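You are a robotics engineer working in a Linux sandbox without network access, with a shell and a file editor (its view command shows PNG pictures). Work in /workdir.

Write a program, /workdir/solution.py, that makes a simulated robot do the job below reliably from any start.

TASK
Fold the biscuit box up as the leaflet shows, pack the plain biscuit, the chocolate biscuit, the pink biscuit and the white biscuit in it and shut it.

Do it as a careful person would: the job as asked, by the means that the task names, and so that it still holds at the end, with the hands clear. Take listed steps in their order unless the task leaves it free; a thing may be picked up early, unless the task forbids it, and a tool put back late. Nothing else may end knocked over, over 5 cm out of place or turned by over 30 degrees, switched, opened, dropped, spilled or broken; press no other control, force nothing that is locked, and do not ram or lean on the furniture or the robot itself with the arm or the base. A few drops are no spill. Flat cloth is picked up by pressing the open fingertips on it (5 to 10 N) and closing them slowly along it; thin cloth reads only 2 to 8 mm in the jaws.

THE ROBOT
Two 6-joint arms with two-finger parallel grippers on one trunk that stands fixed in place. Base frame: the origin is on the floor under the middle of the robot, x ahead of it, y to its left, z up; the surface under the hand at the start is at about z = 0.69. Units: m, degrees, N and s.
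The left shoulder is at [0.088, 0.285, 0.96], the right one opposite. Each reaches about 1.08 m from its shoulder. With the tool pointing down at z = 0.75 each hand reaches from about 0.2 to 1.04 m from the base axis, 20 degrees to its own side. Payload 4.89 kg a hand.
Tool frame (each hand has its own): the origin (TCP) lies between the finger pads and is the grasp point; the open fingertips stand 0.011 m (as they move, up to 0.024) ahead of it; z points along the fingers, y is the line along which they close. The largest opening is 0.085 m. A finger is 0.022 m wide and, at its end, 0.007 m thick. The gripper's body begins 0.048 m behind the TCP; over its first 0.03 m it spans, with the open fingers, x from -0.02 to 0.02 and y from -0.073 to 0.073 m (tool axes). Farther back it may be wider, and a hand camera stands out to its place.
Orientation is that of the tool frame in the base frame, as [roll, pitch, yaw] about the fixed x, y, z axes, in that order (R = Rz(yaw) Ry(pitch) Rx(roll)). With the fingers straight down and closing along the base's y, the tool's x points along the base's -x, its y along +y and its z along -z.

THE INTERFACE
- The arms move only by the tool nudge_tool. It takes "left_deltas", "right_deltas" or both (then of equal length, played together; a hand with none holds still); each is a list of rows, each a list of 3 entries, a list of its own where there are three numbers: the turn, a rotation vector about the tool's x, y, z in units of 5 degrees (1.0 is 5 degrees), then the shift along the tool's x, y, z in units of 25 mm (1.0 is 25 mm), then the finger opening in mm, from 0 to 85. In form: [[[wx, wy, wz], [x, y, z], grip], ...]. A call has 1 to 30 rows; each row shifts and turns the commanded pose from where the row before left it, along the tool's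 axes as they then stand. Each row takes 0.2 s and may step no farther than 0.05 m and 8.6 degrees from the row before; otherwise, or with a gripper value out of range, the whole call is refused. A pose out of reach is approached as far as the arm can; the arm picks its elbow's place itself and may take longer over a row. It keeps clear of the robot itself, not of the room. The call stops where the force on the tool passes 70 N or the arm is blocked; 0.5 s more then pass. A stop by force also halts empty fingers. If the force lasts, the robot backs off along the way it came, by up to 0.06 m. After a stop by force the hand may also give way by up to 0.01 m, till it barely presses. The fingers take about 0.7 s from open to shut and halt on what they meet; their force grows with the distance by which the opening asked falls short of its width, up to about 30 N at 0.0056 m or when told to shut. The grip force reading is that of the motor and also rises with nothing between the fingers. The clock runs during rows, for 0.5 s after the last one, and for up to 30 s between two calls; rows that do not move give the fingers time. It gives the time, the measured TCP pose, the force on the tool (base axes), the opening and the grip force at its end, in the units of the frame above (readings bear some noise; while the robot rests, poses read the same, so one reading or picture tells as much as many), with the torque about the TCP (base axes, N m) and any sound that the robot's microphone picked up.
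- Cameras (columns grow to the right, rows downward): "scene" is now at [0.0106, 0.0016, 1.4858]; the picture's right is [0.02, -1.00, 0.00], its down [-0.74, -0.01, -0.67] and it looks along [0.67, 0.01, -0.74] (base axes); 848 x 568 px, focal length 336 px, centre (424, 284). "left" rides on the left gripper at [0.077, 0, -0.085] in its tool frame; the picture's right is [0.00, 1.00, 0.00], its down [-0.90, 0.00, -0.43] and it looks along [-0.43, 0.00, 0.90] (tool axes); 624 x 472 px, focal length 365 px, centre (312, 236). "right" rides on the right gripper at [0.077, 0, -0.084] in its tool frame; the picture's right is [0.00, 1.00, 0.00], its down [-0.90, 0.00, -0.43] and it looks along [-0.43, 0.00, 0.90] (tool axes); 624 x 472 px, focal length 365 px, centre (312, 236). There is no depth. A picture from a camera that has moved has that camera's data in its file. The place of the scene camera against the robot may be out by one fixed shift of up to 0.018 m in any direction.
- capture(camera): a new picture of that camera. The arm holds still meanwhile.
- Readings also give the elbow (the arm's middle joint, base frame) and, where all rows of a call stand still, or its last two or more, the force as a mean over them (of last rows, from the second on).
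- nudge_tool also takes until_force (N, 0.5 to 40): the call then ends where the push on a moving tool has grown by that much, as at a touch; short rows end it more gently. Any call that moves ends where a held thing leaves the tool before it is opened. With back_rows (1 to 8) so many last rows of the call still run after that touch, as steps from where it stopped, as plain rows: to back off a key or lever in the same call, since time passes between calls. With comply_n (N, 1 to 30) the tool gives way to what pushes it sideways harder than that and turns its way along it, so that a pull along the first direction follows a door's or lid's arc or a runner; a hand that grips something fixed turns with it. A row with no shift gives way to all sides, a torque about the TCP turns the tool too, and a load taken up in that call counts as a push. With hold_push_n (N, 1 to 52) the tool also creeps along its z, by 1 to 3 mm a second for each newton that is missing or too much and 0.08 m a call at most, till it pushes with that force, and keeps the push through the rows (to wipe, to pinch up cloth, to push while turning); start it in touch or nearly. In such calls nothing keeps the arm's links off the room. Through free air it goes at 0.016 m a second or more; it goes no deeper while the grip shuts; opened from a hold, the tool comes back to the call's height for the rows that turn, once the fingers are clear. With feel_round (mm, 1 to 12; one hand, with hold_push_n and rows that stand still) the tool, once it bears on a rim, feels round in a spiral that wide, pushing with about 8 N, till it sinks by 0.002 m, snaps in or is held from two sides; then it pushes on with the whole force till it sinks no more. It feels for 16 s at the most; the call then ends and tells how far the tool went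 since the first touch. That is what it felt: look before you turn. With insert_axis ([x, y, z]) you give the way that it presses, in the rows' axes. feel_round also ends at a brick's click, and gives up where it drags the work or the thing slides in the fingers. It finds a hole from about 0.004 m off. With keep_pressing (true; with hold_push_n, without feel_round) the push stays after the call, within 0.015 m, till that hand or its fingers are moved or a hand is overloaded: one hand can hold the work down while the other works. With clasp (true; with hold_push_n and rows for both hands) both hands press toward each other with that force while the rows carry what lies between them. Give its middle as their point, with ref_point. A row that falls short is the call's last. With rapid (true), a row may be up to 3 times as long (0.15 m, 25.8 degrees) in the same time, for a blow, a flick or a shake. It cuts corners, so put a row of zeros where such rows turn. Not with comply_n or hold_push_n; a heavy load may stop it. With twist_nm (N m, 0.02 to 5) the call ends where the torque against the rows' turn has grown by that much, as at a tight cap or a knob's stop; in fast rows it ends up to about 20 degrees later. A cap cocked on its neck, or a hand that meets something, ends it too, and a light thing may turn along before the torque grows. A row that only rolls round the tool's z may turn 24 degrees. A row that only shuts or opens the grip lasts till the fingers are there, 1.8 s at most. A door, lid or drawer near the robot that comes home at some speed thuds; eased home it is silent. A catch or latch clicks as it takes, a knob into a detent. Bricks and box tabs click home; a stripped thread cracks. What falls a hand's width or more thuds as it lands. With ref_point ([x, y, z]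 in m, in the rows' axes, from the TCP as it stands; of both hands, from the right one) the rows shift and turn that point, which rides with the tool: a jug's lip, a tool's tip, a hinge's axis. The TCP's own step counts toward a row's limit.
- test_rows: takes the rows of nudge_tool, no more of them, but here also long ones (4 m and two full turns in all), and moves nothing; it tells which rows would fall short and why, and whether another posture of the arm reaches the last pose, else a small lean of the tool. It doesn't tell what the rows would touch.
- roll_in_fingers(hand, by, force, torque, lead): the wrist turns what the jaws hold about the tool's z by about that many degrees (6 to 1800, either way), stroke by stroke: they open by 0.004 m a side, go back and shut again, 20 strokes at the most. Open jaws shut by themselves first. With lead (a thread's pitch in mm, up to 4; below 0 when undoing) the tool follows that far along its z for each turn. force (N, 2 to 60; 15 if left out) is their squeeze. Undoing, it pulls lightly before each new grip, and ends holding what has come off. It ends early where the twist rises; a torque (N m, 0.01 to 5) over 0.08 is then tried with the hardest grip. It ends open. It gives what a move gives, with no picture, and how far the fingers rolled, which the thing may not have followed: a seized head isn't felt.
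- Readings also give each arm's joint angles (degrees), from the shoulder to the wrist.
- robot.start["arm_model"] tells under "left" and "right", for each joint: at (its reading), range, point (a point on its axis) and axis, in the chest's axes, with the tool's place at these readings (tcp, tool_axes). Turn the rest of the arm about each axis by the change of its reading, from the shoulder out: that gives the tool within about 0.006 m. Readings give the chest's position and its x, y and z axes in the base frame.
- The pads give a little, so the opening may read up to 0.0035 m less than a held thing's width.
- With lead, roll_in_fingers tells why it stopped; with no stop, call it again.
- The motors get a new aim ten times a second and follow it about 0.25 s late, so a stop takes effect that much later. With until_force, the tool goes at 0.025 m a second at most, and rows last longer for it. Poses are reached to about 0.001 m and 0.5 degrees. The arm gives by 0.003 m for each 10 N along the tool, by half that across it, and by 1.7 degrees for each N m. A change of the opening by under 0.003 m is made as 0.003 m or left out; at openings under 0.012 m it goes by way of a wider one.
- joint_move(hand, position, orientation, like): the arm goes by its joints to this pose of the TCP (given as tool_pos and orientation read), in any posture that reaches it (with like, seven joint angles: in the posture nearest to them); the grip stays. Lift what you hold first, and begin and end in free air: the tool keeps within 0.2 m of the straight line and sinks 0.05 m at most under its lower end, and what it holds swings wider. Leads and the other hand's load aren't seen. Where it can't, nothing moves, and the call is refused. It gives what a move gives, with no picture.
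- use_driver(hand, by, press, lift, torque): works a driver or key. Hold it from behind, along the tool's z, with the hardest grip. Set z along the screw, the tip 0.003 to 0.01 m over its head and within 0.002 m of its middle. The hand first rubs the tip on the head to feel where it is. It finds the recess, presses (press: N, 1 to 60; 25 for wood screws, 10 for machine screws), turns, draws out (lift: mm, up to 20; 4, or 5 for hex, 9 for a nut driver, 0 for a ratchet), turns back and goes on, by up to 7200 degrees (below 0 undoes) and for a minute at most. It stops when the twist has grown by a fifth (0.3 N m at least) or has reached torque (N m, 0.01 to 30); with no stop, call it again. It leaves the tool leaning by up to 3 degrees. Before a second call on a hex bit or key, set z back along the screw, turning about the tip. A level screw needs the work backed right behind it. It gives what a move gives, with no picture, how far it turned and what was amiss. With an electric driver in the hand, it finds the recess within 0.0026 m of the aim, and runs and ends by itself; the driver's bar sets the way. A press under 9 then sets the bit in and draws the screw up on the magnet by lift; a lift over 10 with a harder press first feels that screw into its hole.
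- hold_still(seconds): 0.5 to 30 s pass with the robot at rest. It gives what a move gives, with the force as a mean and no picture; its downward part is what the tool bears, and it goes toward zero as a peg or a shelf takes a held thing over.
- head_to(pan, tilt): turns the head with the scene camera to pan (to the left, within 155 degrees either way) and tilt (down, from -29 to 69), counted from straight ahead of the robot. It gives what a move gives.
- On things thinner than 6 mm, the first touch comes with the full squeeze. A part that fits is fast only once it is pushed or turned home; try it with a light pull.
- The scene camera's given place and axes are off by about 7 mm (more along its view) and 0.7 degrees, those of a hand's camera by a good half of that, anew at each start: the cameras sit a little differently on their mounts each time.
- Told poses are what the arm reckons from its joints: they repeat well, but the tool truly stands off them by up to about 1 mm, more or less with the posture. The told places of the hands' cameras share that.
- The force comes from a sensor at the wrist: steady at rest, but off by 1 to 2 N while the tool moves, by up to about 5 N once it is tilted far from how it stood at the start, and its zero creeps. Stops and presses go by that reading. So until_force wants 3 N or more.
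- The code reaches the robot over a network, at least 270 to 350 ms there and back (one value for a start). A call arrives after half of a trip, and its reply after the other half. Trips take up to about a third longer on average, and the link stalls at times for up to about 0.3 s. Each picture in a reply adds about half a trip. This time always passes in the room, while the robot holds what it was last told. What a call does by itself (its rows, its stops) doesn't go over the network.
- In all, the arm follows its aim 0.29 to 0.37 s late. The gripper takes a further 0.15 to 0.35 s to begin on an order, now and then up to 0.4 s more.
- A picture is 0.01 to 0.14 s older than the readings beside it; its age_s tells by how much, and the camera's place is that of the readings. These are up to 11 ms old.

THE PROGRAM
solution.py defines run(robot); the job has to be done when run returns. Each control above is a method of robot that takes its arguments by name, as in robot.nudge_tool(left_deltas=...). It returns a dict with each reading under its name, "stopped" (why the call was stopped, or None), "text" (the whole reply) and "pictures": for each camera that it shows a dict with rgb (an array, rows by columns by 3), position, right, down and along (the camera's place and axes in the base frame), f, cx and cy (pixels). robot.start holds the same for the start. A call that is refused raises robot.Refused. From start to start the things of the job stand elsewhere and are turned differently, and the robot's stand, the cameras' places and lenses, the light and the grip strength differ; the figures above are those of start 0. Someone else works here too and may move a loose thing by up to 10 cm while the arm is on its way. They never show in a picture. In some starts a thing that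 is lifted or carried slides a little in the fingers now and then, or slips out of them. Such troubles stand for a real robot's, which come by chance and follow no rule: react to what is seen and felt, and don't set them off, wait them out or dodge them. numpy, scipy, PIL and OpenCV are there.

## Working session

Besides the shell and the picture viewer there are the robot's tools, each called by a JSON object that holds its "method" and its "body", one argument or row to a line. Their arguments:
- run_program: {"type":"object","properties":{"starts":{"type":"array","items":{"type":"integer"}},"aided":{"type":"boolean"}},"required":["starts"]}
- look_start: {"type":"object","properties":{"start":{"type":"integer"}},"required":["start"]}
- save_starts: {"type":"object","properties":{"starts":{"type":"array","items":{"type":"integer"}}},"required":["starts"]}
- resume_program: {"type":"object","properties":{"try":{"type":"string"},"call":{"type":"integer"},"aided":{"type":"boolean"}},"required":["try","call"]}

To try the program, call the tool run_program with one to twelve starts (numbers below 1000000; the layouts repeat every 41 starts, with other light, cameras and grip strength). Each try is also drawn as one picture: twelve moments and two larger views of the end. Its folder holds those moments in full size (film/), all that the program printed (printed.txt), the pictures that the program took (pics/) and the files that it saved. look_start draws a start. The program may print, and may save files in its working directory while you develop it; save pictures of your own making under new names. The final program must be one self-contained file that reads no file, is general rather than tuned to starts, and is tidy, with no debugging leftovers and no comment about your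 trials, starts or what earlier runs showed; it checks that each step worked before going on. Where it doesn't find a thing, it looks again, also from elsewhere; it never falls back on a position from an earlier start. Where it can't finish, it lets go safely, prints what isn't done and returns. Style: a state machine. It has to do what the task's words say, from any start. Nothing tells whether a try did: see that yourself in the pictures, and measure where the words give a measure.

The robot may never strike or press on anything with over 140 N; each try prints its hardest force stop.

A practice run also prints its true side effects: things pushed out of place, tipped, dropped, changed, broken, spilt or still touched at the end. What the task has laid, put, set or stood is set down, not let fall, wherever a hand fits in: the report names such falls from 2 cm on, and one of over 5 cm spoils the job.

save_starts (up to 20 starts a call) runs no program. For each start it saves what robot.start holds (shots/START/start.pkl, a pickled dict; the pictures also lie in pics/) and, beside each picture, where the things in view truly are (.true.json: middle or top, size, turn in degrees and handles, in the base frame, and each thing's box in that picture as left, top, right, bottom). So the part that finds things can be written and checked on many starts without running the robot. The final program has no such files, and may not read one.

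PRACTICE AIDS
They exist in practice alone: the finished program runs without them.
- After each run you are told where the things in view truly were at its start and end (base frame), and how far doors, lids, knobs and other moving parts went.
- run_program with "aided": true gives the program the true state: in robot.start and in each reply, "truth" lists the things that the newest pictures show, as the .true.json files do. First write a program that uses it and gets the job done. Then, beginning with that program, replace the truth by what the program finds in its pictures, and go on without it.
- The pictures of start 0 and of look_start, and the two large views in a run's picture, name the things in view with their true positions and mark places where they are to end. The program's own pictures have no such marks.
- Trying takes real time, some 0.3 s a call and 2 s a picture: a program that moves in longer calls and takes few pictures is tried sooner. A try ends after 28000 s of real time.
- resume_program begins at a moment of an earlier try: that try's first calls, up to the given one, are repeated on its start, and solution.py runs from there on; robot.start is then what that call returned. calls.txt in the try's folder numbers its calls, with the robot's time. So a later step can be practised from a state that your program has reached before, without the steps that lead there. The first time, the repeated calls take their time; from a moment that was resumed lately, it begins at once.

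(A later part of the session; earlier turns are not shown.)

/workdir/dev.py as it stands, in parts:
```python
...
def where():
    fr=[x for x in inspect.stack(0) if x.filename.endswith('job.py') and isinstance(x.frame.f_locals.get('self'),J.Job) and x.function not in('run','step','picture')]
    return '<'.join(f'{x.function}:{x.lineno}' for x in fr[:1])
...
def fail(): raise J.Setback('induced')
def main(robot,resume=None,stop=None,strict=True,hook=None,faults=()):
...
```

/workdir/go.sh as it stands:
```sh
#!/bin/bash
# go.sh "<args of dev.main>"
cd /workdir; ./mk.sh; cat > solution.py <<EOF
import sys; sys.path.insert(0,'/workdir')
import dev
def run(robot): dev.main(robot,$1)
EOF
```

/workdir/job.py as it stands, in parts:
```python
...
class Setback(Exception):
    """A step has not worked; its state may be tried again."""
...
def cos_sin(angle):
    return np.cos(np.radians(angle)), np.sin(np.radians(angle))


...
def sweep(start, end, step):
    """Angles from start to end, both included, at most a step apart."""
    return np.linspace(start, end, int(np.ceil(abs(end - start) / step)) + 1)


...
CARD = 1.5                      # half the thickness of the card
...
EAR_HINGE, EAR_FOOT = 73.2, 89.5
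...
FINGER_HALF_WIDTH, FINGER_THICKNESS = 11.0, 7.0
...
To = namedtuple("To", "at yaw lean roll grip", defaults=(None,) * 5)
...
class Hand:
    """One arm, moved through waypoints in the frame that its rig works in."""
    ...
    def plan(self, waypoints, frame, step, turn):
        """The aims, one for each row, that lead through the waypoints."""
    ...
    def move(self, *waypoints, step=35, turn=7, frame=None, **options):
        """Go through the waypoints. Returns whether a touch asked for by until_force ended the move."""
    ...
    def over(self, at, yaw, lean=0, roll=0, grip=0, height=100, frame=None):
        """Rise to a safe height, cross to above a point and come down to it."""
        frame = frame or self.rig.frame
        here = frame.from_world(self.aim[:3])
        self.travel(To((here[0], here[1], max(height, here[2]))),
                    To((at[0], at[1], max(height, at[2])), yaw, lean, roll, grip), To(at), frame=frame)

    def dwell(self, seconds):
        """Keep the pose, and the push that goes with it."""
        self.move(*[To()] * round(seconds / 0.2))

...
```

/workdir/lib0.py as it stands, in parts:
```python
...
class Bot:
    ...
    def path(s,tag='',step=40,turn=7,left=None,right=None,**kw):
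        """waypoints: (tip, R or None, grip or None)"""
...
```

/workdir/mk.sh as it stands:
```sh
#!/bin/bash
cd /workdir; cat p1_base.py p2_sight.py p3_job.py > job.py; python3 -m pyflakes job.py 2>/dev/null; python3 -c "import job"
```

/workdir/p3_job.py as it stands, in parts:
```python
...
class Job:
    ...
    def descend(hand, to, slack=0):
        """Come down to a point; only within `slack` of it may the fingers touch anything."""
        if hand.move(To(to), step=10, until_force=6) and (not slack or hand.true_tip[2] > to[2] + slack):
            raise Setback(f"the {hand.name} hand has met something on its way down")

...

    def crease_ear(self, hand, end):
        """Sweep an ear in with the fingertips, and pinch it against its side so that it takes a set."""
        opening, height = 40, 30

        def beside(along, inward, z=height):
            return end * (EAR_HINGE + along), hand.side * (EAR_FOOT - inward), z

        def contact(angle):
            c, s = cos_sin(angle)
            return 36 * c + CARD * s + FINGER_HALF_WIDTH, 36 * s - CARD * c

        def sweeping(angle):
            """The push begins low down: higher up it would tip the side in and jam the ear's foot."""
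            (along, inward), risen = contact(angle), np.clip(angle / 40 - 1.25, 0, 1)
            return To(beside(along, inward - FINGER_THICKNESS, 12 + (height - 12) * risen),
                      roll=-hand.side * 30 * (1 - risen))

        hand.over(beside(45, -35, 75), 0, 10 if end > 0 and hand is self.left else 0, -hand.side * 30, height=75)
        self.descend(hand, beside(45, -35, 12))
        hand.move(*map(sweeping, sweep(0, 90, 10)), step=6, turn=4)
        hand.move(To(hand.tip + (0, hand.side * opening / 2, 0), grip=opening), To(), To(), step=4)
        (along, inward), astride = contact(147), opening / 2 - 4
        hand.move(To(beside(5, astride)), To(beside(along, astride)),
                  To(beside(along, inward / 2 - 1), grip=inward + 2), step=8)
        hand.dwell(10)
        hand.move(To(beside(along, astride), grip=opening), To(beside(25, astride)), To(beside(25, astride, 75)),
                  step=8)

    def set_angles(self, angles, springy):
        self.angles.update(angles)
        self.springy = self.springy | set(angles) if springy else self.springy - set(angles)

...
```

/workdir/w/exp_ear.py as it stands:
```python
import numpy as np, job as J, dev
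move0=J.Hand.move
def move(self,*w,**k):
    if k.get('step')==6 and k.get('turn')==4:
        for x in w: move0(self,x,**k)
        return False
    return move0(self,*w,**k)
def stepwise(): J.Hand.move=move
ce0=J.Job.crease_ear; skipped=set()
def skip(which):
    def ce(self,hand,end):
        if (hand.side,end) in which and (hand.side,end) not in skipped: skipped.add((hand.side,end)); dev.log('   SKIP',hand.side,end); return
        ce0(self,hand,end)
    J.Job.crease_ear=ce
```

```bash
cd /workdir; cat runs/058_start179/log.txt | cut -c1-170 | sed 's/ g0.[0-9]//' | grep -v park: | head -130
```

```text
== EARS after call 94 t=0 RS=82 RF=-1 RB=-1 LS=82 LB=-1 LF=-1
#95 hold_down:878 R(0.5,-15.3,69.9) F(0.3,0.6,-0.1) w0.0  
#96 hold_down:879 R(0.3,-15.7,9.8) F(-0.3,0.9,0.0) w0.0  
#97 hold_down:880 R(0.7,-15.6,6.5) F(-8.6,3.1,43.2) w0.0  
#98 hold_down:880 R(0.6,-15.5,6.5) F(-0.1,0.4,44.0) w0.0  
#99 locate_held:799 L(1.2,140.0,130.8) F(-0.6,-0.3,-0.6) w0.0  
#100 locate_held:800 left  
   fit left err (2.8,0.0,0.4) 188 0.94 0.3 left side=81 right side=82 
#101 crease_ear:1006 L(-117.2,124.5,76.9) F(-0.3,-0.1,0.6) w0.0  
#102 crease_ear:1006 L(-117.9,125.3,74.4) F(-0.2,-0.0,0.8) w0.0  
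#103 crease_ear:1007 L(-118.1,125.2,11.0) F(-0.3,-0.3,0.5) w0.0  
#104 crease_ear:1008 L(-120.2,98.7,10.6) F(-0.0,0.1,0.3) w0.0  
#105 crease_ear:1008 L(-119.7,93.0,10.7) F(-0.6,0.8,0.1) w0.0 LF=7 
#106 crease_ear:1008 L(-118.6,86.4,10.7) F(-0.6,1.3,-0.6) w0.0 LF=16 
#107 crease_ear:1008 L(-116.1,81.0,10.8) F(-1.0,1.1,0.3) w0.0 LF=25 LS=84 
#108 crease_ear:1008 L(-112.6,75.4,11.0) F(-1.1,1.5,0.7) w0.0 LF=35 
#109 crease_ear:1008 L(-108.7,70.8,10.8) F(-1.8,1.0,0.1) w0.0 LF=46 
#110 crease_ear:1008 L(-103.8,66.5,15.2) F(-1.2,0.7,-1.1) w0.0 LF=60 LS=81 
#111 crease_ear:1008 L(-97.8,63.6,19.7) F(-0.9,0.7,-0.7) w0.0 LF=72 LS=79 
#112 crease_ear:1008 L(-91.7,62.0,24.1) F(-1.1,0.2,-0.8) w0.0 LF=83 
#113 crease_ear:1008 L(-85.9,60.5,28.5) F(-1.1,0.4,-0.9) w0.0 LF=93 
#114 crease_ear:1009 L(-87.3,81.0,26.9) F(-2.9,-1.7,-1.0) w40.4 LS=50 
#115 crease_ear:1011 L(-54.8,80.6,29.9) F(-0.3,-0.9,0.0) w22.3 LF=169 LS=53 
#116 crease_ear:1013 L(-54.8,80.6,28.4) F(-0.3,-1.0,0.0) w22.3  
#117 crease_ear:1013 L(-54.8,80.6,28.4) F(0.2,-0.7,0.2) w22.3  
#118 crease_ear:1014 L(-97.7,73.6,72.5) F(-0.2,-0.3,-0.5) w40.4 LF=100 LS=66 
   SKIP 1 1
#119 ears:1073 R(-3.9,-13.5,7.3) F(0.4,-0.2,1.4) w0.0 box(634,-191,2,-1,0) 
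#120 ears:1073 R(-14.1,-39.7,70.8) F(0.1,0.5,-0.4) w0.0  
#122 locate:771 R(-40.1,-0.6,170.1) F(0.4,0.4,0.0) w0.0  
#123 locate:772 right  
   fit right err (1.6,1.1,0.2) 128 0.79 0.4 left back ear=88 left front ear=88 left side=67 right side=82 
#125 hold_down:878 L(-1.8,14.0,72.7) F(-0.8,-0.0,0.5) w0.0  
#126 hold_down:878 L(0.2,15.4,69.8) F(-0.5,-0.0,0.4) w0.0  
#127 hold_down:879 L(0.4,15.5,10.5) F(-0.2,-0.0,0.6) w0.0  
#128 hold_down:880 L(0.3,15.3,7.2) F(-10.8,6.9,42.7) w0.0  
#129 hold_down:880 L(0.3,15.3,7.3) F(-0.8,-0.4,43.2) w0.0  
#130 locate_held:799 R(0.2,-140.7,130.3) F(0.3,-0.3,0.1) w0.0  
#131 locate_held:800 right  
   fit right err (1.9,1.3,0.3) 180 0.96 0.3 left back ear=88 left front ear=88 left side=82 right side=81 
#132 crease_ear:1006 R(-118.5,-125.7,74.4) F(-0.1,1.2,-0.7) w0.0  
#133 crease_ear:1007 R(-118.1,-125.7,11.8) F(-0.5,0.5,-0.5) w0.0  
#134 crease_ear:1008 R(-120.5,-99.4,11.3) F(-0.6,0.5,-0.5) w0.0  
#135 crease_ear:1008 R(-120.1,-93.5,11.3) F(-0.3,-0.2,-0.2) w0.0 RF=7 
#136 crease_ear:1008 R(-118.3,-87.1,10.9) F(-1.4,-0.3,-0.8) w0.0 RF=16 
#137 crease_ear:1008 R(-116.2,-81.2,11.4) F(-1.5,-0.4,0.2) w0.0 RF=25 
#138 crease_ear:1008 R(-112.7,-75.7,11.3) F(-2.1,-0.5,-1.1) w0.0 RF=35 RS=85 
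#139 crease_ear:1008 R(-108.5,-71.4,11.0) F(-1.2,-0.8,-0.1) w0.0 RF=46 
#140 crease_ear:1008 R(-103.6,-67.5,15.5) F(-1.2,0.6,-1.2) w0.0 RF=59 RS=82 
#141 crease_ear:1008 R(-97.6,-64.6,20.5) F(-1.0,-0.1,-0.6) w0.0 RF=72 RS=80 
#142 crease_ear:1008 R(-91.7,-62.7,24.9) F(-0.6,0.3,0.0) w0.0 RF=82 
#143 crease_ear:1008 R(-85.6,-62.0,29.1) F(-1.3,-0.2,0.0) w0.0 RF=93 RS=78 
#144 crease_ear:1009 R(-86.6,-81.1,27.3) F(-3.4,2.6,-0.4) w40.0 RF=90 RS=50 
#145 crease_ear:1011 R(-54.7,-81.2,30.8) F(0.3,1.3,0.1) w22.8 RF=169 RS=55 
#146 crease_ear:1013 R(-54.7,-81.2,29.3) F(-0.0,1.1,0.0) w22.8  
#147 crease_ear:1013 R(-54.7,-81.2,29.3) F(0.1,0.7,0.1) w22.8  
#148 crease_ear:1014 R(-98.7,-74.1,72.7) F(0.1,0.1,-0.4) w39.6 RF=102 RS=66 
   SKIP -1 1
#149 ears:1073 L(-1.8,16.8,7.5) F(2.5,-1.2,8.9) w0.0  
#150 ears:1073 L(-4.0,17.1,7.8) F(0.4,-0.2,1.2) w0.0 box(631,-189,1,-1,0) 
#151 ears:1073 L(-13.2,44.3,70.9) F(0.2,-0.7,0.5) w0.0  
#153 locate:771 R(110.0,-0.6,171.6) F(-0.5,-0.1,0.1) w0.0  
#154 locate:772 right  
   fit right err (2.7,-1.0,0.6) 122 0.69 1.2 left back ear=88 left front ear=88 left side=82 right back ear=88 right front ear=88 right side=69 
!! SETBACK the left back ear and the right back ear did not stay folded
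== EARS after call 155 t=409 RS=66 RF=102 RB=-1 LS=66 LB=-1 LF=100
#156 locate:771 R(-39.8,-0.1,170.5) F(-0.2,0.1,0.2) w0.0  
#157 locate:772 right  
   fit right err (2.8,0.6,0.3) 159 0.92 0.3 left back ear=-1 left front ear=88 left side=67 right back ear=-0 right front ear=88 right side=67 
#158 hold_down:878 R(-0.6,-14.8,70.0) F(-0.2,0.8,-0.4) w0.0  
#159 hold_down:879 R(-0.6,-14.7,10.1) F(-0.2,0.5,0.3) w0.0  
#160 hold_down:880 R(-0.5,-14.7,6.6) F(-11.1,1.9,41.8) w0.0  
#161 hold_down:880 R(-0.6,-14.6,6.7) F(2.1,2.2,40.9) w0.0  
#162 locate_held:799 L(-1.5,140.3,128.2) F(-0.2,-0.0,0.0) w0.0  
#163 locate_held:799 L(0.4,140.5,130.0) F(-0.4,-0.2,-0.4) w0.0  
#164 locate_held:800 left  
   fit left err (2.3,-0.5,0.6) 168 0.87 0.3 left back ear=-1 left front ear=88 left side=82 right back ear=0 right front ear=88 right side=82 
#165 crease_ear:1006 L(118.8,124.3,73.9) F(-0.3,-0.5,0.1) w0.0  
#166 crease_ear:1007 L(118.4,124.7,11.2) F(-0.5,-0.2,0.7) w0.0  
#167 crease_ear:1008 L(120.6,97.3,10.7) F(-0.0,0.6,0.4) w0.0 LB=4 LS=72 
#168 crease_ear:1008 L(120.5,91.9,11.0) F(0.4,0.2,-0.1) w0.0 LB=9 LS=77 
#169 crease_ear:1008 L(119.3,86.2,11.3) F(0.7,1.1,-0.3) w0.0 LB=16 LS=80 
#170 crease_ear:1008 L(116.8,79.8,11.1) F(0.6,1.4,-0.5) w0.0 LB=24 LS=83 
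#171 crease_ear:1008 L(113.5,74.6,11.2) F(1.4,1.2,0.0) w0.0 LB=33 
#172 crease_ear:1008 L(109.3,69.6,11.0) F(1.2,0.7,0.5) w0.0 LB=43 
#173 crease_ear:1008 L(104.7,65.6,15.7) F(0.9,1.1,0.1) w0.0 LB=54 LS=86 
#174 crease_ear:1008 L(98.1,63.4,19.4) F(1.3,0.8,-0.7) w0.0 LB=69 
#175 crease_ear:1008 L(92.9,61.4,24.3) F(1.4,0.1,-0.1) w0.0 LB=82 LS=88 
#176 crease_ear:1008 L(86.2,60.7,28.9) F(1.2,-0.3,-0.6) w0.0 LB=95 
#177 crease_ear:1009 L(86.4,79.9,27.7) F(1.5,-1.2,0.0) w39.6 LS=52 
#178 crease_ear:1011 L(54.0,79.8,30.7) F(-0.6,-1.4,0.1) w22.3 LB=167 LS=54 
#179 crease_ear:1013 L(54.3,79.8,29.2) F(-0.2,-1.4,0.3) w22.3  
#180 crease_ear:1013 L(54.4,79.9,29.2) F(0.1,-1.0,0.0) w22.3  
#181 crease_ear:1014 L(98.7,73.1,72.6) F(0.5,-0.3,-0.2) w40.4 LB=98 LS=66 
#182 ears:1073 R(-5.0,-13.4,7.3) F(0.7,0.8,1.9) w0.0 box(628,-189,1,0,0) 
#183 ears:1073 R(-14.8,-39.5,70.4) F(-0.3,0.5,-0.2) w0.0  
#185 locate:771 R(-40.6,-0.1,170.6) F(0.6,-0.2,0.2) w0.0  
#186 locate:772 right  
   fit right err (2.3,0.9,0.4) 158 0.89 0.3 left back ear=88 left front ear=88 left side=67 right back ear=-0 right front ear=88 right side=67 
#188 hold_down:878 L(-2.8,15.1,71.1) F(0.2,-0.6,0.3) w0.0  
#189 hold_down:878 L(0.2,14.8,69.6) F(-0.4,-0.5,0.3) w0.0  
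#190 hold_down:879 L(0.6,15.3,9.8) F(-0.1,-0.3,0.6) w0.0  
#191 hold_down:880 L(0.8,15.5,7.1) F(-8.0,6.4,41.5) w0.0  
#192 hold_down:880 L(0.8,15.4,7.2) F(-0.5,-0.9,43.2) w0.0  
#193 locate_held:799 R(-1.6,-139.9,130.1) F(-0.4,-0.1,0.5) w0.0  
#194 locate_held:799 R(0.1,-139.8,129.7) F(-0.6,0.1,0.7) w0.0  
#195 locate_held:800 right  
   fit right err (1.5,1.0,0.5) 168 0.92 0.3 left back ear=88 left front ear=88 left side=82 right back ear=-2 right front ear=88 right side=82 
#196 crease_ear:1006 R(117.9,-123.9,75.4) F(-1.4,1.1,-0.6) w0.0  
#197 crease_ear:1007 R(118.6,-124.2,11.9) F(-0.8,0.8,-0.7) w0.0  
#198 crease_ear:1008 R(120.3,-96.8,11.8) F(-0.7,0.0,-1.3) w0.0 RB=6 RS=75 
#199 crease_ear:1008 R(120.1,-91.0,12.2) F(-0.9,-0.5,-1.1) w0.0 RB=12 RS=80 
#200 crease_ear:1008 R(118.9,-85.3,12.3) F(-0.2,-0.2,-0.5) w0.0 RB=18 RS=83 
#201 crease_ear:1008 R(116.5,-79.4,12.0) F(0.1,-0.0,-0.5) w0.0 RB=26 
#202 crease_ear:1008 R(113.2,-73.5,12.4) F(0.0,0.2,-0.7) w0.0 RB=36 
#203 crease_ear:1008 R(108.4,-68.7,12.5) F(0.0,0.0,-1.2) w0.0 RB=46 
#204 crease_ear:1008 R(103.7,-65.2,16.5) F(0.0,0.1,-1.3) w0.0 RB=58 RS=81 
#205 crease_ear:1008 R(98.3,-62.0,21.0) F(0.1,-0.1,-0.7) w0.0 RB=68 
#206 crease_ear:1008 R(91.9,-59.9,25.6) F(0.6,-0.2,-0.7) w0.0 RB=79 RS=79 
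#207 crease_ear:1008 R(85.8,-59.3,30.2) F(0.8,-0.5,-0.1) w0.0 RB=88 
#208 crease_ear:1009 R(85.7,-79.5,28.5) F(-0.1,0.3,0.8) w40.8 RS=77 
#209 crease_ear:1011 R(60.0,-84.0,33.2) F(15.2,-11.4,-1.4) w24.0 box(618,-190,1,-8,0) RB=104 RS=92 
#210 crease_ear:1013 R(59.5,-83.9,31.7) F(14.0,-11.1,-1.3) w24.0  
#211 crease_ear:1013 R(59.0,-83.8,31.7) F(13.1,-10.9,-1.2) w24.0  
#212 crease_ear:1014 R(97.8,-72.5,73.8) F(-0.4,0.3,-0.2) w40.0 RB=61 RS=83 
#213 ears:1073 L(-1.9,16.9,7.5) F(-3.9,-1.0,8.6) w0.0 box(620,-188,1,-8,0) 
#214 ears:1073 L(-2.1,16.9,8.1) F(-0.3,0.1,-0.2) w0.0  
#215 ears:1073 L(-12.0,44.2,72.0) F(-0.1,0.1,0.0) w0.0  
#217 locate:771 R(109.2,-0.1,171.9) F(-0.1,-0.3,-0.3) w0.0  
#218 locate:772 right  
```

```bash
cd /workdir; python3 - <<'E'
s=open('p3_job.py').read()
a=s.index('    def crease_ear'); b=s.index('    def set_angles')
s=s[:a]+'''    def crease_ear(self, hand, end):
        """Sweep an ear in with one finger, and pinch it against its side so that it takes a set."""
        narrow, wide, roll = 14, 52, -hand.side * 30

        def beside(along, inward, z=14):
            return end * (EAR_HINGE + along), hand.side * (EAR_FOOT - inward), z

        def contact(angle):
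            c, s = cos_sin(angle)
            return 36 * c + CARD * s + FINGER_HALF_WIDTH, 36 * s - CARD * c

        def sweeping(angle):
            """The fingertip leads at first: a push higher up would tip the side in and jam the ear's foot."""
            (along, inward), opening = contact(angle), np.interp(angle, (45, 90), (narrow, wide))
            return To(beside(along, inward - FINGER_THICKNESS - opening / 2),
                      roll=np.interp(angle, (45, 90), (roll, 0)), grip=opening)

        hand.over(beside(45, -42, 75), 0, 10 if end > 0 and hand is self.left else 0, roll, narrow, height=75)
        self.descend(hand, beside(45, -42))
        hand.move(*map(sweeping, sweep(0, 90, 10)), To(), To(), step=6, turn=4)
        (along, inward), astride = contact(147), 36 - wide / 2
        hand.move(To(beside(5, astride)), To(beside(along, astride)),
                  To(beside(along, inward / 2 - 1), grip=inward + 2), step=8)
        if np.linalg.norm(hand.force) > 8:
            raise Setback("the ear jams")
        hand.dwell(10)
        hand.move(To(beside(along, astride), grip=wide), To(), To(), To(beside(25, astride)),
                  To(beside(25, astride, 75)), step=8)

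'''+s[b:]
open('p3_job.py','w').write(s)
E
./mk.sh
cat > solution.py <<'E'
import sys; sys.path.insert(0,'/workdir'); sys.path.insert(0,'/workdir/w')
import dev, exp_ear
exp_ear.stepwise()
def run(robot): dev.main(robot,resume=('057_start179','EARS'),stop='FRONT_WALL',strict=False)
E
```

```text
(no output)
```

{"method": "resume_program", "body": {
  "try": "057_start179",
  "call": 94,
  "aided": true
}}

```text
start 179: the program ran to its end; ended at 510 s after 102 calls; force stops 0; side effects: none; picture: runs/059_start179/film.png
truly, at the start (base frame, m): biscuit box middle [0.719, -0.159, 0.691], turned -107.0 degrees; plain biscuit middle [0.746, 0.171, 0.708], turned 78.0 degrees; biscuit box inside top [0.721, -0.159, 0.693], turned -107.0 degrees; chocolate biscuit middle [0.663, 0.188, 0.708], turned 128.0 degrees; pink biscuit middle [0.725, 0.081, 0.708], turned 178.0 degrees; white biscuit middle [0.642, 0.097, 0.708], turned -132.0 degrees; biscuit tray middle [0.694, 0.135, 0.694], turned 168.0 degrees; biscuit box right side middle [0.687, -0.266, 0.691], turned to -0.0 degrees (shut 90.0, open 0.0); biscuit box right back ear middle [0.784, -0.295, 0.691], turned to 0.0 degrees (shut 90.0, open 0.0); biscuit box right front ear middle [0.589, -0.236, 0.691], turned to -0.0 degrees (shut 90.0, open 0.0); biscuit box left front ear middle [0.654, -0.022, 0.691], turned to -0.0 degrees (shut 90.0, open 0.0); box leaflet middle [0.989, 0.205, 0.823], turned -89.0 degrees; biscuit box right lid wing middle [0.884, -0.314, 0.691], turned to 0.0 degrees (shut 90.0, open 0.0); biscuit box back wall middle [0.817, -0.188, 0.691], turned to -0.0 degrees (shut 90.0, open 0.0); biscuit box front wall middle [0.621, -0.129, 0.691], turned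 to -0.0 degrees (shut 90.0, open 0.0); biscuit box left side middle [0.752, -0.051, 0.691], turned to -0.0 degrees (shut 90.0, open 0.0)
truly, at the end (base frame, m): biscuit box middle [0.631, -0.19, 0.692], turned -91.0 degrees; plain biscuit middle [0.746, 0.171, 0.708], turned 78.0 degrees; biscuit box inside top [0.633, -0.19, 0.693], turned -91.0 degrees; chocolate biscuit middle [0.663, 0.188, 0.708], turned 128.0 degrees; pink biscuit middle [0.725, 0.081, 0.708], turned 178.0 degrees; white biscuit middle [0.642, 0.097, 0.708], turned -132.0 degrees; biscuit box left front ear middle [0.558, -0.126, 0.723], turned to 89.2 degrees (shut 90.0, open 0.0); biscuit box right front ear middle [0.556, -0.251, 0.721], turned to 87.0 degrees (shut 90.0, open 0.0); biscuit box left side middle [0.632, -0.098, 0.717], turned to 77.8 degrees (shut 90.0, open 0.0); biscuit box right side middle [0.63, -0.28, 0.717], turned to 81.0 degrees (shut 90.0, open 0.0); biscuit box front wall middle [0.529, -0.189, 0.692], turned to 0.0 degrees (shut 90.0, open 0.0); biscuit box left back ear middle [0.705, -0.127, 0.722], turned to 89.5 degrees (shut 90.0, open 0.0); biscuit box right back ear middle [0.704, -0.253, 0.721], turned to 88.3 degrees (shut 90.0, open 0.0); biscuit box wall top middle [0.5, -0.188, 0.692], turned to -0.0 degrees (shut 90.0, open 0.0); biscuit box inner wall middle [0.472, -0.188, 0.692], turned to -0.0 degrees (shut 90.0, open 0.0); biscuit box back wall middle [0.733, -0.191, 0.692], turned to 0.0 degrees (shut 90.0, open 0.0)
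truly, parts that move: biscuit box right side turns from 90 (shut) to 0 (open) degrees: -0 at the start, -0 to 87.8 on the way, 81 at the end; biscuit box right back ear turns from 90 (shut) to 0 (open) degrees: 0 at the start, -0.9 to 148.8 on the way, 88.3 at the end; biscuit box right front ear turns from 90 (shut) to 0 (open) degrees: -0 at the start, -0.9 to 151.3 on the way, 87 at the end; biscuit box left front ear turns from 90 (shut) to 0 (open) degrees: -0 at the start, -1 to 149.5 on the way, 89.2 at the end; biscuit box right lid wing turns from 90 (shut) to 0 (open) degrees: 0 at the start, 0 to 0 on the way, 0 at the end; biscuit box back wall turns from 90 (shut) to 0 (open) degrees: -0 at the start, -0 to -0 on the way, 0 at the end; biscuit box front wall turns from 90 (shut) to 0 (open) degrees: -0 at the start, -0 to -0 on the way, 0 at the end; biscuit box left side turns from 90 (shut) to 0 (open) degrees: -0 at the start, -0 to 91.9 on the way, 77.8 at the end
```

```bash
cd /workdir; cat runs/059_start179/log.txt | cut -c1-170 | sed 's/ g0.[0-9]//; s/crease_ear:1//' | grep -v -E "park:|hold_down|locate" | head -130
```

```text
== EARS after call 94 t=0 RS=82 RF=-1 RB=-1 LS=82 LB=-1 LF=-1
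   fit left err (3.0,0.0,0.5) 184 0.93 0.3 left side=81 right side=82 
#102 006 L(-119.1,131.6,75.8) F(0.2,0.0,0.6) w12.7  
#103 007 L(-119.2,132.0,15.4) F(-0.3,0.1,0.4) w12.7  
#104 008 L(-121.3,105.3,14.8) F(0.0,0.0,0.2) w12.7  
#105 008 L(-120.7,99.0,14.8) F(-0.1,1.1,0.1) w12.7 LF=9 
#106 008 L(-119.9,92.7,14.8) F(-0.6,1.3,1.2) w12.7 LF=15 LS=86 
#107 008 L(-116.9,87.2,15.0) F(-1.1,1.0,0.8) w12.7 LF=24 
#108 008 L(-114.1,82.0,14.7) F(-0.8,1.2,0.7) w12.7 LF=32 
#109 008 L(-110.1,79.0,14.8) F(-0.9,1.4,0.5) w17.5 LF=45 
#110 008 L(-104.1,79.9,15.3) F(-1.5,-0.1,-0.7) w26.4 LF=58 
#111 008 L(-99.0,81.2,14.4) F(-1.1,0.6,-0.3) w35.5 LF=69 
#112 008 L(-92.9,82.9,13.9) F(-1.6,-0.3,-0.3) w43.7 LF=80 
#113 008 L(-86.9,86.6,13.5) F(-1.4,-0.6,0.4) w52.8 LF=91 
#114 008 L(-86.8,86.7,15.0) F(-1.4,-0.6,0.2) w52.8  
#115 008 L(-86.8,86.7,15.0) F(-1.4,-0.6,0.1) w52.8  
#116 010 L(-55.6,80.1,18.2) F(0.0,-0.5,-0.1) w22.8 LF=150 
#117 014 L(-55.6,80.1,14.6) F(0.1,-0.5,-0.3) w22.8  
#118 014 L(-55.6,80.1,14.6) F(-0.1,-0.6,0.0) w22.8  
#119 015 L(-98.3,79.8,72.5) F(-0.2,-0.4,-0.4) w52.0 LF=89 LS=80 
#120 006 L(117.4,133.5,77.9) F(-0.2,-0.2,0.7) w13.7  
#121 007 L(117.4,131.1,13.6) F(-0.2,0.2,0.8) w13.7  
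#122 008 L(119.7,104.6,14.3) F(0.1,0.4,0.3) w13.7 LB=1 
#123 008 L(119.3,98.8,14.2) F(-0.3,1.2,0.3) w13.7 LB=9 
#124 008 L(118.2,92.8,14.3) F(0.7,1.6,0.2) w13.2 LB=16 LS=85 
#125 008 L(115.5,86.2,13.9) F(0.7,0.9,1.2) w13.2 LB=25 
#126 008 L(111.7,81.9,13.9) F(0.5,0.6,-0.5) w13.2 LB=34 
#127 008 L(107.4,79.1,13.5) F(1.4,0.2,0.1) w18.4 LB=46 
#128 008 L(102.5,78.9,13.5) F(1.0,0.2,-0.1) w27.1 LB=58 LS=87 
#129 008 L(97.1,80.4,13.5) F(1.2,0.6,0.0) w34.8 LB=72 LS=90 
#130 008 L(90.9,82.6,12.9) F(0.6,0.7,0.9) w43.9 LB=89 
#131 008 L(84.1,86.2,12.4) F(1.0,-0.1,0.5) w52.0 LB=104 
#132 008 L(83.9,86.2,13.8) F(1.0,-0.1,0.4) w52.0  
#133 008 L(83.9,86.2,13.8) F(0.9,0.0,0.5) w52.0  
#134 010 L(52.6,79.7,17.3) F(0.4,-0.1,-0.8) w23.2 LB=150 LS=86 
#135 014 L(53.2,79.7,14.0) F(0.1,0.3,-1.0) w23.2  
#136 014 L(53.2,79.7,14.0) F(0.0,0.0,-0.8) w23.2  
#137 015 L(96.9,79.7,70.9) F(-0.4,-0.0,-0.5) w52.0 LB=90 LS=78 
#138 ears:1074 R(-4.1,-14.6,7.4) F(-1.5,-1.6,5.8) w0.0 box(634,-192,1,-1,0) 
#139 ears:1074 R(-4.6,-14.3,10.3) F(-0.3,0.6,-0.2) w0.0  
#140 ears:1074 R(-14.4,-40.2,75.1) F(-0.2,1.2,-0.1) w0.0  
   fit right err (1.5,1.2,0.2) 158 0.96 0.3 left back ear=89 left front ear=88 left side=79 right side=83 
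   fit right err (1.9,1.5,0.3) 187 0.98 0.3 left back ear=88 left front ear=88 left side=82 right side=81 
#152 006 R(-118.0,-131.1,75.7) F(-0.3,0.9,-0.5) w13.2  
#153 007 R(-117.8,-130.8,13.3) F(-1.0,1.0,-0.4) w13.2  
#154 008 R(-119.7,-105.0,14.4) F(-0.1,0.5,-0.4) w13.2  
#155 008 R(-119.8,-99.1,14.0) F(-0.3,-0.5,-0.4) w13.2 RF=9 
#156 008 R(-118.0,-92.4,13.8) F(-1.2,-0.5,-0.3) w13.2 RF=17 RS=86 
#157 008 R(-116.2,-86.9,14.3) F(-1.8,-0.1,-0.9) w13.2 RF=25 
#158 008 R(-112.8,-82.0,14.2) F(-1.4,-0.6,-1.1) w12.7 RF=35 
#159 008 R(-108.1,-78.7,14.2) F(-1.4,-0.1,-0.3) w18.0 RF=48 
#160 008 R(-103.6,-79.2,14.0) F(-1.8,0.1,-0.1) w26.8 RF=60 
#161 008 R(-97.9,-80.4,13.5) F(-1.0,0.1,0.2) w34.8 RF=72 
#162 008 R(-91.6,-83.4,13.2) F(-1.0,-0.0,0.6) w43.9 RF=82 
#163 008 R(-85.2,-86.4,13.2) F(-1.0,0.7,0.5) w52.0 RF=94 
#164 008 R(-85.2,-86.4,14.7) F(-1.1,0.4,0.5) w52.0  
#165 008 R(-85.2,-86.4,14.7) F(-1.2,0.6,0.9) w52.0  
#166 010 R(-54.9,-80.1,17.4) F(-0.0,0.2,0.4) w21.6 RF=151 
#167 014 R(-54.6,-80.1,14.3) F(-0.3,0.3,-0.2) w21.1  
#168 014 R(-54.6,-80.1,14.4) F(-0.1,0.7,-0.1) w21.1  
#169 015 R(-98.3,-79.5,72.1) F(0.1,-0.1,-0.1) w52.0 RF=87 RS=81 
#170 006 R(118.2,-134.3,78.6) F(-1.0,1.1,-0.8) w14.4  
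#171 007 R(118.3,-132.4,14.2) F(-0.4,0.9,-0.4) w14.4  
#172 008 R(121.0,-105.9,14.2) F(-0.4,0.3,-0.6) w14.4 RB=1 
#173 008 R(120.4,-100.1,14.3) F(-0.1,-0.1,-0.8) w14.4 RB=9 
#174 008 R(119.1,-93.6,14.1) F(-0.6,-1.0,-1.0) w14.4 RB=16 RS=84 
#175 008 R(117.1,-87.5,14.4) F(0.0,-0.7,-0.6) w14.4 RB=23 
#176 008 R(113.6,-82.7,14.5) F(0.1,-0.7,-1.3) w13.9 RB=32 
#177 008 R(109.1,-80.1,14.9) F(1.2,-0.1,-0.1) w18.4 RB=42 
#178 008 R(104.2,-80.0,14.1) F(0.6,0.0,-0.3) w26.4 RB=54 
#179 008 R(98.0,-81.2,13.9) F(0.1,-0.3,-0.1) w35.2 RB=66 
#180 008 R(92.7,-82.9,13.2) F(0.6,-0.5,0.6) w43.9 RB=76 
#181 008 R(86.1,-86.8,12.9) F(1.0,0.4,0.8) w52.4 RB=86 
#182 008 R(86.1,-87.1,14.5) F(0.8,0.2,0.7) w52.4  
#183 008 R(86.1,-87.1,14.5) F(0.8,0.4,0.8) w52.4  
#184 010 R(54.7,-80.7,17.5) F(1.1,-0.6,-0.1) w21.1 RB=149 RS=87 
#185 014 R(55.0,-80.5,13.7) F(0.1,0.4,-0.1) w21.1  
#186 014 R(55.0,-80.5,13.7) F(-0.1,0.3,-0.1) w21.1  
#187 015 R(98.2,-79.6,71.5) F(-0.7,0.2,0.3) w52.0 RB=88 RS=81 
#188 ears:1074 L(-2.1,17.1,7.4) F(3.2,-1.6,8.9) w0.0 box(632,-190,1,-1,0) 
#189 ears:1074 L(-3.7,17.8,7.6) F(0.8,-0.2,1.1) w0.0  
#190 ears:1074 L(-13.5,44.8,71.4) F(0.2,-0.3,-0.3) w0.0  
   fit right err (2.0,0.9,0.3) 162 0.93 0.5 left back ear=90 left front ear=88 left side=80 right back ear=89 right front ear=88 right side=82 
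   fit right err (2.5,0.9,0.3) 168 1.00 0.3 left back ear=90 left front ear=88 left side=79 right back ear=90 right front ear=88 right side=82 
== FRONT_WALL after call 196 t=509 RS=81 RF=87 RB=88 LS=78 LB=90 LF=89
== END 196 t=509 RS=81 RF=87 RB=88 LS=78 LB=90 LF=89
```

```bash
cd /workdir; cat >> w/exp_ear.py <<'E'
def move2(self,*w,**k):
    if k.get('step')==8 and 'crease_ear' in dev.where():
        for a in self.plan(w,self.rig.frame,8,7): move0(self,J.To(a[:3],*a[3:]),frame=J.WORLD,**k)
        return False
    return move0(self,*w,**k)
def stepwise2(): J.Hand.move=move2
E
cat > solution.py <<'E'
import sys; sys.path.insert(0,'/workdir'); sys.path.insert(0,'/workdir/w')
import dev, exp_ear
exp_ear.stepwise2()
def run(robot): dev.main(robot,resume=('057_start179','EARS'),stop='FRONT_WALL',strict=True,faults=[("'ears:' in w",'fail()')])
E
```

```text
(no output)
```

{"method": "resume_program", "body": {
  "try": "057_start179",
  "call": 94,
  "aided": true
}}

```text
start 179: the program ran to its end; ended at 378 s after 65 calls; force stops 0; side effects: box is still touched; picture: runs/060_start179/film.png
truly, at the start (base frame, m): biscuit box middle [0.719, -0.159, 0.691], turned -107.0 degrees; plain biscuit middle [0.746, 0.171, 0.708], turned 78.0 degrees; biscuit box inside top [0.721, -0.159, 0.693], turned -107.0 degrees; chocolate biscuit middle [0.663, 0.188, 0.708], turned 128.0 degrees; pink biscuit middle [0.725, 0.081, 0.708], turned 178.0 degrees; white biscuit middle [0.642, 0.097, 0.708], turned -132.0 degrees; biscuit tray middle [0.694, 0.135, 0.694], turned 168.0 degrees; biscuit box right side middle [0.687, -0.266, 0.691], turned to -0.0 degrees (shut 90.0, open 0.0); biscuit box right back ear middle [0.784, -0.295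, 0.691], turned to 0.0 degrees (shut 90.0, open 0.0); biscuit box right front ear middle [0.589, -0.236, 0.691], turned to -0.0 degrees (shut 90.0, open 0.0); biscuit box left front ear middle [0.654, -0.022, 0.691], turned to -0.0 degrees (shut 90.0, open 0.0); box leaflet middle [0.989, 0.205, 0.823], turned -89.0 degrees; biscuit box right lid wing middle [0.884, -0.314, 0.691], turned to 0.0 degrees (shut 90.0, open 0.0); biscuit box back wall middle [0.817, -0.188, 0.691], turned to -0.0 degrees (shut 90.0, open 0.0); biscuit box front wall middle [0.621, -0.129, 0.691], turned to -0.0 degrees (shut 90.0, open 0.0); biscuit box left side middle [0.752, -0.051, 0.691], turned to -0.0 degrees (shut 90.0, open 0.0)
truly, at the end (base frame, m): biscuit box middle [0.634, -0.191, 0.691], turned -91.0 degrees; biscuit box inside top [0.636, -0.191, 0.693], turned -91.0 degrees; pink biscuit middle [0.725, 0.081, 0.708], turned 178.0 degrees; white biscuit middle [0.642, 0.097, 0.708], turned -132.0 degrees; biscuit box right side middle [0.633, -0.281, 0.717], turned to 82.1 degrees (shut 90.0, open 0.0); biscuit box left back ear middle [0.708, -0.128, 0.722], turned to 90.5 degrees (shut 90.0, open 0.0); biscuit box front wall middle [0.532, -0.19, 0.692], turned to 0.0 degrees (shut 90.0, open 0.0); biscuit box back wall middle [0.737, -0.192, 0.691], turned to -0.0 degrees (shut 90.0, open 0.0); biscuit box left front ear middle [0.562, -0.127, 0.723], turned to 91.0 degrees (shut 90.0, open 0.0); biscuit box left side middle [0.635, -0.099, 0.717], turned to 78.0 degrees (shut 90.0, open 0.0); biscuit box right front ear middle [0.531, -0.28, 0.717], turned to -0.9 degrees (shut 90.0, open 0.0); biscuit box wall top middle [0.503, -0.189, 0.692], turned to -0.0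 degrees (shut 90.0, open 0.0); biscuit box left lid wing middle [0.838, -0.092, 0.692], turned to 0.1 degrees (shut 90.0, open 0.0); biscuit box lid middle [0.834, -0.194, 0.691], turned to -0.0 degrees (shut 90.0, open 0.0); biscuit box inner wall middle [0.475, -0.189, 0.692], turned to -0.0 degrees (shut 90.0, open 0.0); biscuit box right lid wing middle [0.835, -0.295, 0.692], turned to 0.0 degrees (shut 90.0, open 0.0)
truly, parts that move: biscuit box right side turns from 90 (shut) to 0 (open) degrees: -0 at the start, -0 to 82.1 on the way, 82.1 at the end; biscuit box right back ear turns from 90 (shut) to 0 (open) degrees: 0 at the start, -0.9 to 0 on the way, -0.9 at the end; biscuit box right front ear turns from 90 (shut) to 0 (open) degrees: -0 at the start, -0.9 to -0 on the way, -0.9 at the end; biscuit box left front ear turns from 90 (shut) to 0 (open) degrees: -0 at the start, -1 to 152.4 on the way, 91 at the end; biscuit box right lid wing turns from 90 (shut) to 0 (open) degrees: 0 at the start, 0 to 0 on the way, 0 at the end; biscuit box back wall turns from 90 (shut) to 0 (open) degrees: -0 at the start, -0 to -0 on the way, -0 at the end; biscuit box front wall turns from 90 (shut) to 0 (open) degrees: -0 at the start, -0 to -0 on the way, 0 at the end; biscuit box left side turns from 90 (shut) to 0 (open) degrees: -0 at the start, -0 to 91.9 on the way, 78 at the end
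```

```bash
cd /workdir; cat runs/060_start179/log.txt | cut -c1-170 | sed 's/ g0.[0-9]//; s/crease_ear:1//' | grep -v -E "park:|hold_down|locate" | head -130
```

```text
== EARS after call 94 t=0 RS=82 RF=-1 RB=-1 LS=82 LB=-1 LF=-1
   fit left err (2.9,0.1,0.5) 191 0.96 0.3 left side=81 right side=82 
#101 006 L(-117.2,132.2,76.0) F(-0.3,-0.1,0.4) w12.7  
#102 007 L(-117.0,131.9,14.9) F(-0.2,-0.2,0.5) w12.7  
#103 008 L(-84.3,87.0,11.8) F(-1.5,-0.9,0.1) w52.8 LF=96 LS=87 
#104 010 L(-80.2,84.0,15.0) F(-1.9,0.2,-0.6) w52.4 LF=103 
#105 010 L(-76.4,80.3,15.2) F(-1.4,-0.3,-0.3) w52.4 LF=108 
#106 010 L(-69.0,80.2,16.0) F(-1.2,0.1,-0.8) w52.4 LF=118 LS=84 
#107 010 L(-61.4,80.3,15.4) F(-1.1,-0.0,-0.2) w52.4 LF=127 
#108 010 L(-53.4,80.5,15.4) F(-1.4,-0.5,-0.5) w52.4 LF=135 LS=81 
#109 010 L(-52.5,80.7,19.1) F(-0.5,0.3,-0.4) w22.8 LF=152 LS=85 
#110 014 L(-52.5,80.7,15.5) F(-0.2,-0.0,-0.6) w22.8  
#111 014 L(-52.5,80.7,15.5) F(-0.6,0.1,-0.1) w22.8  
#112 015 L(-52.9,79.9,11.9) F(-0.2,-0.8,0.1) w52.0 LF=135 LS=82 
#113 015 L(-52.9,79.9,15.4) F(-0.5,-0.7,-0.3) w52.0  
#114 015 L(-52.9,79.9,15.4) F(-0.1,-0.5,-0.1) w52.0  
#115 015 L(-60.1,80.7,15.3) F(0.2,-0.5,0.5) w52.0 LF=128 
#116 015 L(-67.2,80.6,15.3) F(0.1,-0.5,-0.2) w52.0 LF=120 LS=80 
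#117 015 L(-73.9,79.9,15.4) F(0.1,0.0,-0.3) w52.0 LF=110 
#118 015 L(-82.0,80.7,15.4) F(-0.2,-0.4,-0.9) w52.0 LF=98 
#119 015 L(-88.8,80.1,15.7) F(0.8,-0.5,-0.8) w52.0 LF=91 
#120 015 L(-95.5,80.6,14.9) F(0.2,-0.9,-0.6) w52.0  
#121 015 L(-96.3,80.4,23.1) F(-0.3,-0.0,-0.9) w52.0  
#122 015 L(-96.3,80.7,30.6) F(-0.3,-0.1,-0.6) w52.0  
#123 015 L(-96.1,80.8,37.4) F(-0.7,-0.3,-0.7) w52.0  
#124 015 L(-96.2,80.3,45.5) F(-0.1,-0.0,-0.9) w52.0  
#125 015 L(-95.8,80.7,52.9) F(0.4,-0.4,-0.5) w52.0  
#126 015 L(-96.5,80.3,60.6) F(-0.2,-0.3,-1.1) w52.0  
#127 015 L(-95.7,80.7,68.5) F(-0.2,-0.0,-0.6) w52.0  
#128 015 L(-96.8,79.9,76.1) F(0.1,0.2,-0.5) w52.0  
#129 006 L(119.3,135.0,79.8) F(-0.7,0.3,0.6) w14.4  
#130 006 L(118.7,130.8,75.4) F(-0.5,-0.1,0.4) w14.4  
#131 007 L(118.4,130.7,14.2) F(-0.3,0.1,1.1) w14.4  
#132 008 L(86.5,85.5,11.1) F(0.8,-0.1,-0.1) w52.4 LB=100 LS=92 
#133 010 L(82.3,82.2,14.0) F(0.6,0.1,-0.1) w52.4 LB=106 
#134 010 L(78.7,79.4,14.7) F(0.7,0.5,-0.6) w52.4 LB=109 LS=89 
#135 010 L(71.2,79.0,14.4) F(0.8,0.0,0.1) w52.4 LB=118 LS=87 
#136 010 L(62.8,78.8,14.7) F(0.8,-0.7,-0.2) w52.4 LB=125 LS=84 
#137 010 L(55.2,78.5,14.3) F(0.3,-0.4,-0.1) w52.4 LB=131 
#138 010 L(54.2,79.3,17.8) F(0.8,0.1,-0.7) w21.1 LB=151 LS=88 
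#139 014 L(54.7,79.3,14.5) F(0.8,0.3,-0.8) w21.1  
#140 014 L(54.7,79.3,14.5) F(0.5,0.1,-1.0) w21.1  
#141 015 L(55.0,79.2,11.0) F(-0.1,-0.2,-0.1) w52.0 LB=132 LS=82 
#142 015 L(54.4,79.2,14.4) F(-0.4,-0.3,0.0) w52.0  
#143 015 L(54.4,79.2,14.4) F(-0.4,-0.4,-0.2) w52.0  
#144 015 L(61.5,78.8,14.5) F(-0.3,-0.7,-0.2) w52.0 LB=125 LS=79 
#145 015 L(69.7,78.5,14.3) F(-0.9,-0.6,0.7) w52.0 LB=116 
#146 015 L(76.2,79.3,14.1) F(-0.2,-0.6,0.3) w52.0 LB=110 
#147 015 L(83.5,78.9,14.6) F(-0.4,-0.7,-0.4) w52.0 LB=102 
#148 015 L(90.8,79.4,13.6) F(-0.5,-0.6,-0.1) w52.0 LB=94 
#149 015 L(97.6,79.2,14.1) F(-0.4,-0.1,-0.6) w52.0 LB=90 
#150 015 L(98.5,79.2,21.3) F(-0.5,-0.1,-0.7) w52.0  
#151 015 L(98.1,79.3,29.5) F(0.0,-0.5,-0.4) w52.0  
#152 015 L(98.6,79.4,37.2) F(-0.4,-0.4,-0.4) w52.0  
#153 015 L(97.6,78.7,44.3) F(-0.7,-0.1,-0.4) w52.0  
#154 015 L(97.7,79.4,52.3) F(-0.5,-0.6,-0.4) w52.0  
#155 015 L(98.3,79.4,59.6) F(-0.8,-0.5,-0.3) w52.0  
#156 015 L(98.0,78.7,67.8) F(0.2,0.0,-0.5) w52.0  
#157 015 L(97.6,79.1,75.3) F(-0.5,-0.2,-0.2) w52.0  
#158 ears:1074 R(-3.8,-13.5,7.4) F(0.6,0.3,1.2) w0.0 box(634,-191,1,-1,0) 
   FAULT
!! SETBACK induced
#159  scene  
== END 159 t=377 RS=82 RF=-1 RB=-1 LS=79 LB=90 LF=91
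```

```bash
cd /workdir; python3 - <<'E'
s=open('p3_job.py').read()
s=s.replace('''        hand.move(To(beside(along, astride), grip=wide), To(), To(), To(beside(25, astride)),
                  To(beside(25, astride, 75)), step=8)
''','''        hand.move(To(beside(along, 12), grip=40), To(), To(beside(25, 19)), To(beside(25, 19, 75)), step=8)
''')
open('p3_job.py','w').write(s)
E
./go.sh "resume=('057_start179','EARS'),stop='TURN',strict=False"
```

```text
(no output)
```

{"method": "resume_program", "body": {
  "try": "057_start179",
  "call": 94,
  "aided": true
}}

```text
start 179: the program ran to its end; ended at 572 s after 104 calls; force stops 0; side effects: none; picture: runs/061_start179/film.png
truly, at the start (base frame, m): biscuit box middle [0.719, -0.159, 0.691], turned -107.0 degrees; plain biscuit middle [0.746, 0.171, 0.708], turned 78.0 degrees; biscuit box inside top [0.721, -0.159, 0.693], turned -107.0 degrees; chocolate biscuit middle [0.663, 0.188, 0.708], turned 128.0 degrees; pink biscuit middle [0.725, 0.081, 0.708], turned 178.0 degrees; white biscuit middle [0.642, 0.097, 0.708], turned -132.0 degrees; biscuit tray middle [0.694, 0.135, 0.694], turned 168.0 degrees; biscuit box right side middle [0.687, -0.266, 0.691], turned to -0.0 degrees (shut 90.0, open 0.0); biscuit box right back ear middle [0.784, -0.295, 0.691], turned to 0.0 degrees (shut 90.0, open 0.0); biscuit box right front ear middle [0.589, -0.236, 0.691], turned to -0.0 degrees (shut 90.0, open 0.0); biscuit box left front ear middle [0.654, -0.022, 0.691], turned to -0.0 degrees (shut 90.0, open 0.0); box leaflet middle [0.989, 0.205, 0.823], turned -89.0 degrees; biscuit box right lid wing middle [0.884, -0.314, 0.691], turned to 0.0 degrees (shut 90.0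, open 0.0); biscuit box back wall middle [0.817, -0.188, 0.691], turned to -0.0 degrees (shut 90.0, open 0.0); biscuit box front wall middle [0.621, -0.129, 0.691], turned to -0.0 degrees (shut 90.0, open 0.0); biscuit box left side middle [0.752, -0.051, 0.691], turned to -0.0 degrees (shut 90.0, open 0.0)
truly, at the end (base frame, m): biscuit box middle [0.661, -0.165, 0.692], turned -95.0 degrees; plain biscuit middle [0.746, 0.171, 0.708], turned 78.0 degrees; biscuit box inside top [0.662, -0.165, 0.693], turned -95.0 degrees; chocolate biscuit middle [0.663, 0.188, 0.708], turned 128.0 degrees; pink biscuit middle [0.725, 0.081, 0.708], turned 178.0 degrees; white biscuit middle [0.642, 0.097, 0.708], turned -132.0 degrees; biscuit box wall top middle [0.587, -0.159, 0.743], turned to 90.0 degrees (shut 90.0, open 0.0); biscuit box left side middle [0.668, -0.079, 0.717], turned to 89.9 degrees (shut 90.0, open 0.0); biscuit box inner wall middle [0.591, -0.16, 0.717], turned to 89.2 degrees (shut 90.0, open 0.0); biscuit box front wall middle [0.584, -0.159, 0.717], turned to 89.4 degrees (shut 90.0, open 0.0); biscuit box left back ear middle [0.739, -0.113, 0.717], turned to 88.8 degrees (shut 90.0, open 0.0); biscuit box right front ear middle [0.583, -0.217, 0.717], turned to 89.6 degrees (shut 90.0, open 0.0); biscuit box left front ear middle [0.592, -0.102, 0.717], turned to 89.6 degrees (shut 90.0, open 0.0); biscuit box right side middle [0.654, -0.252, 0.717], turned to 89.3 degrees (shut 90.0, open 0.0); biscuit box back wall middle [0.763, -0.173, 0.692], turned to -0.0 degrees (shut 90.0, open 0.0); biscuit box right back ear middle [0.73, -0.229, 0.717], turned to 87.5 degrees (shut 90.0, open 0.0)
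truly, parts that move: biscuit box right side turns from 90 (shut) to 0 (open) degrees: -0 at the start, -0 to 90.4 on the way, 89.3 at the end; biscuit box right back ear turns from 90 (shut) to 0 (open) degrees: 0 at the start, -0.9 to 147.6 on the way, 87.5 at the end; biscuit box right front ear turns from 90 (shut) to 0 (open) degrees: -0 at the start, -0.9 to 148.6 on the way, 89.6 at the end; biscuit box left front ear turns from 90 (shut) to 0 (open) degrees: -0 at the start, -1 to 148.9 on the way, 89.6 at the end; biscuit box right lid wing turns from 90 (shut) to 0 (open) degrees: 0 at the start, 0 to 0 on the way, 0 at the end; biscuit box back wall turns from 90 (shut) to 0 (open) degrees: -0 at the start, -0 to 10.2 on the way, -0 at the end; biscuit box front wall turns from 90 (shut) to 0 (open) degrees: -0 at the start, -0 to 90.5 on the way, 89.4 at the end; biscuit box left side turns from 90 (shut) to 0 (open) degrees: -0 at the start, -0 to 92 on the way, 89.9 at the end
```

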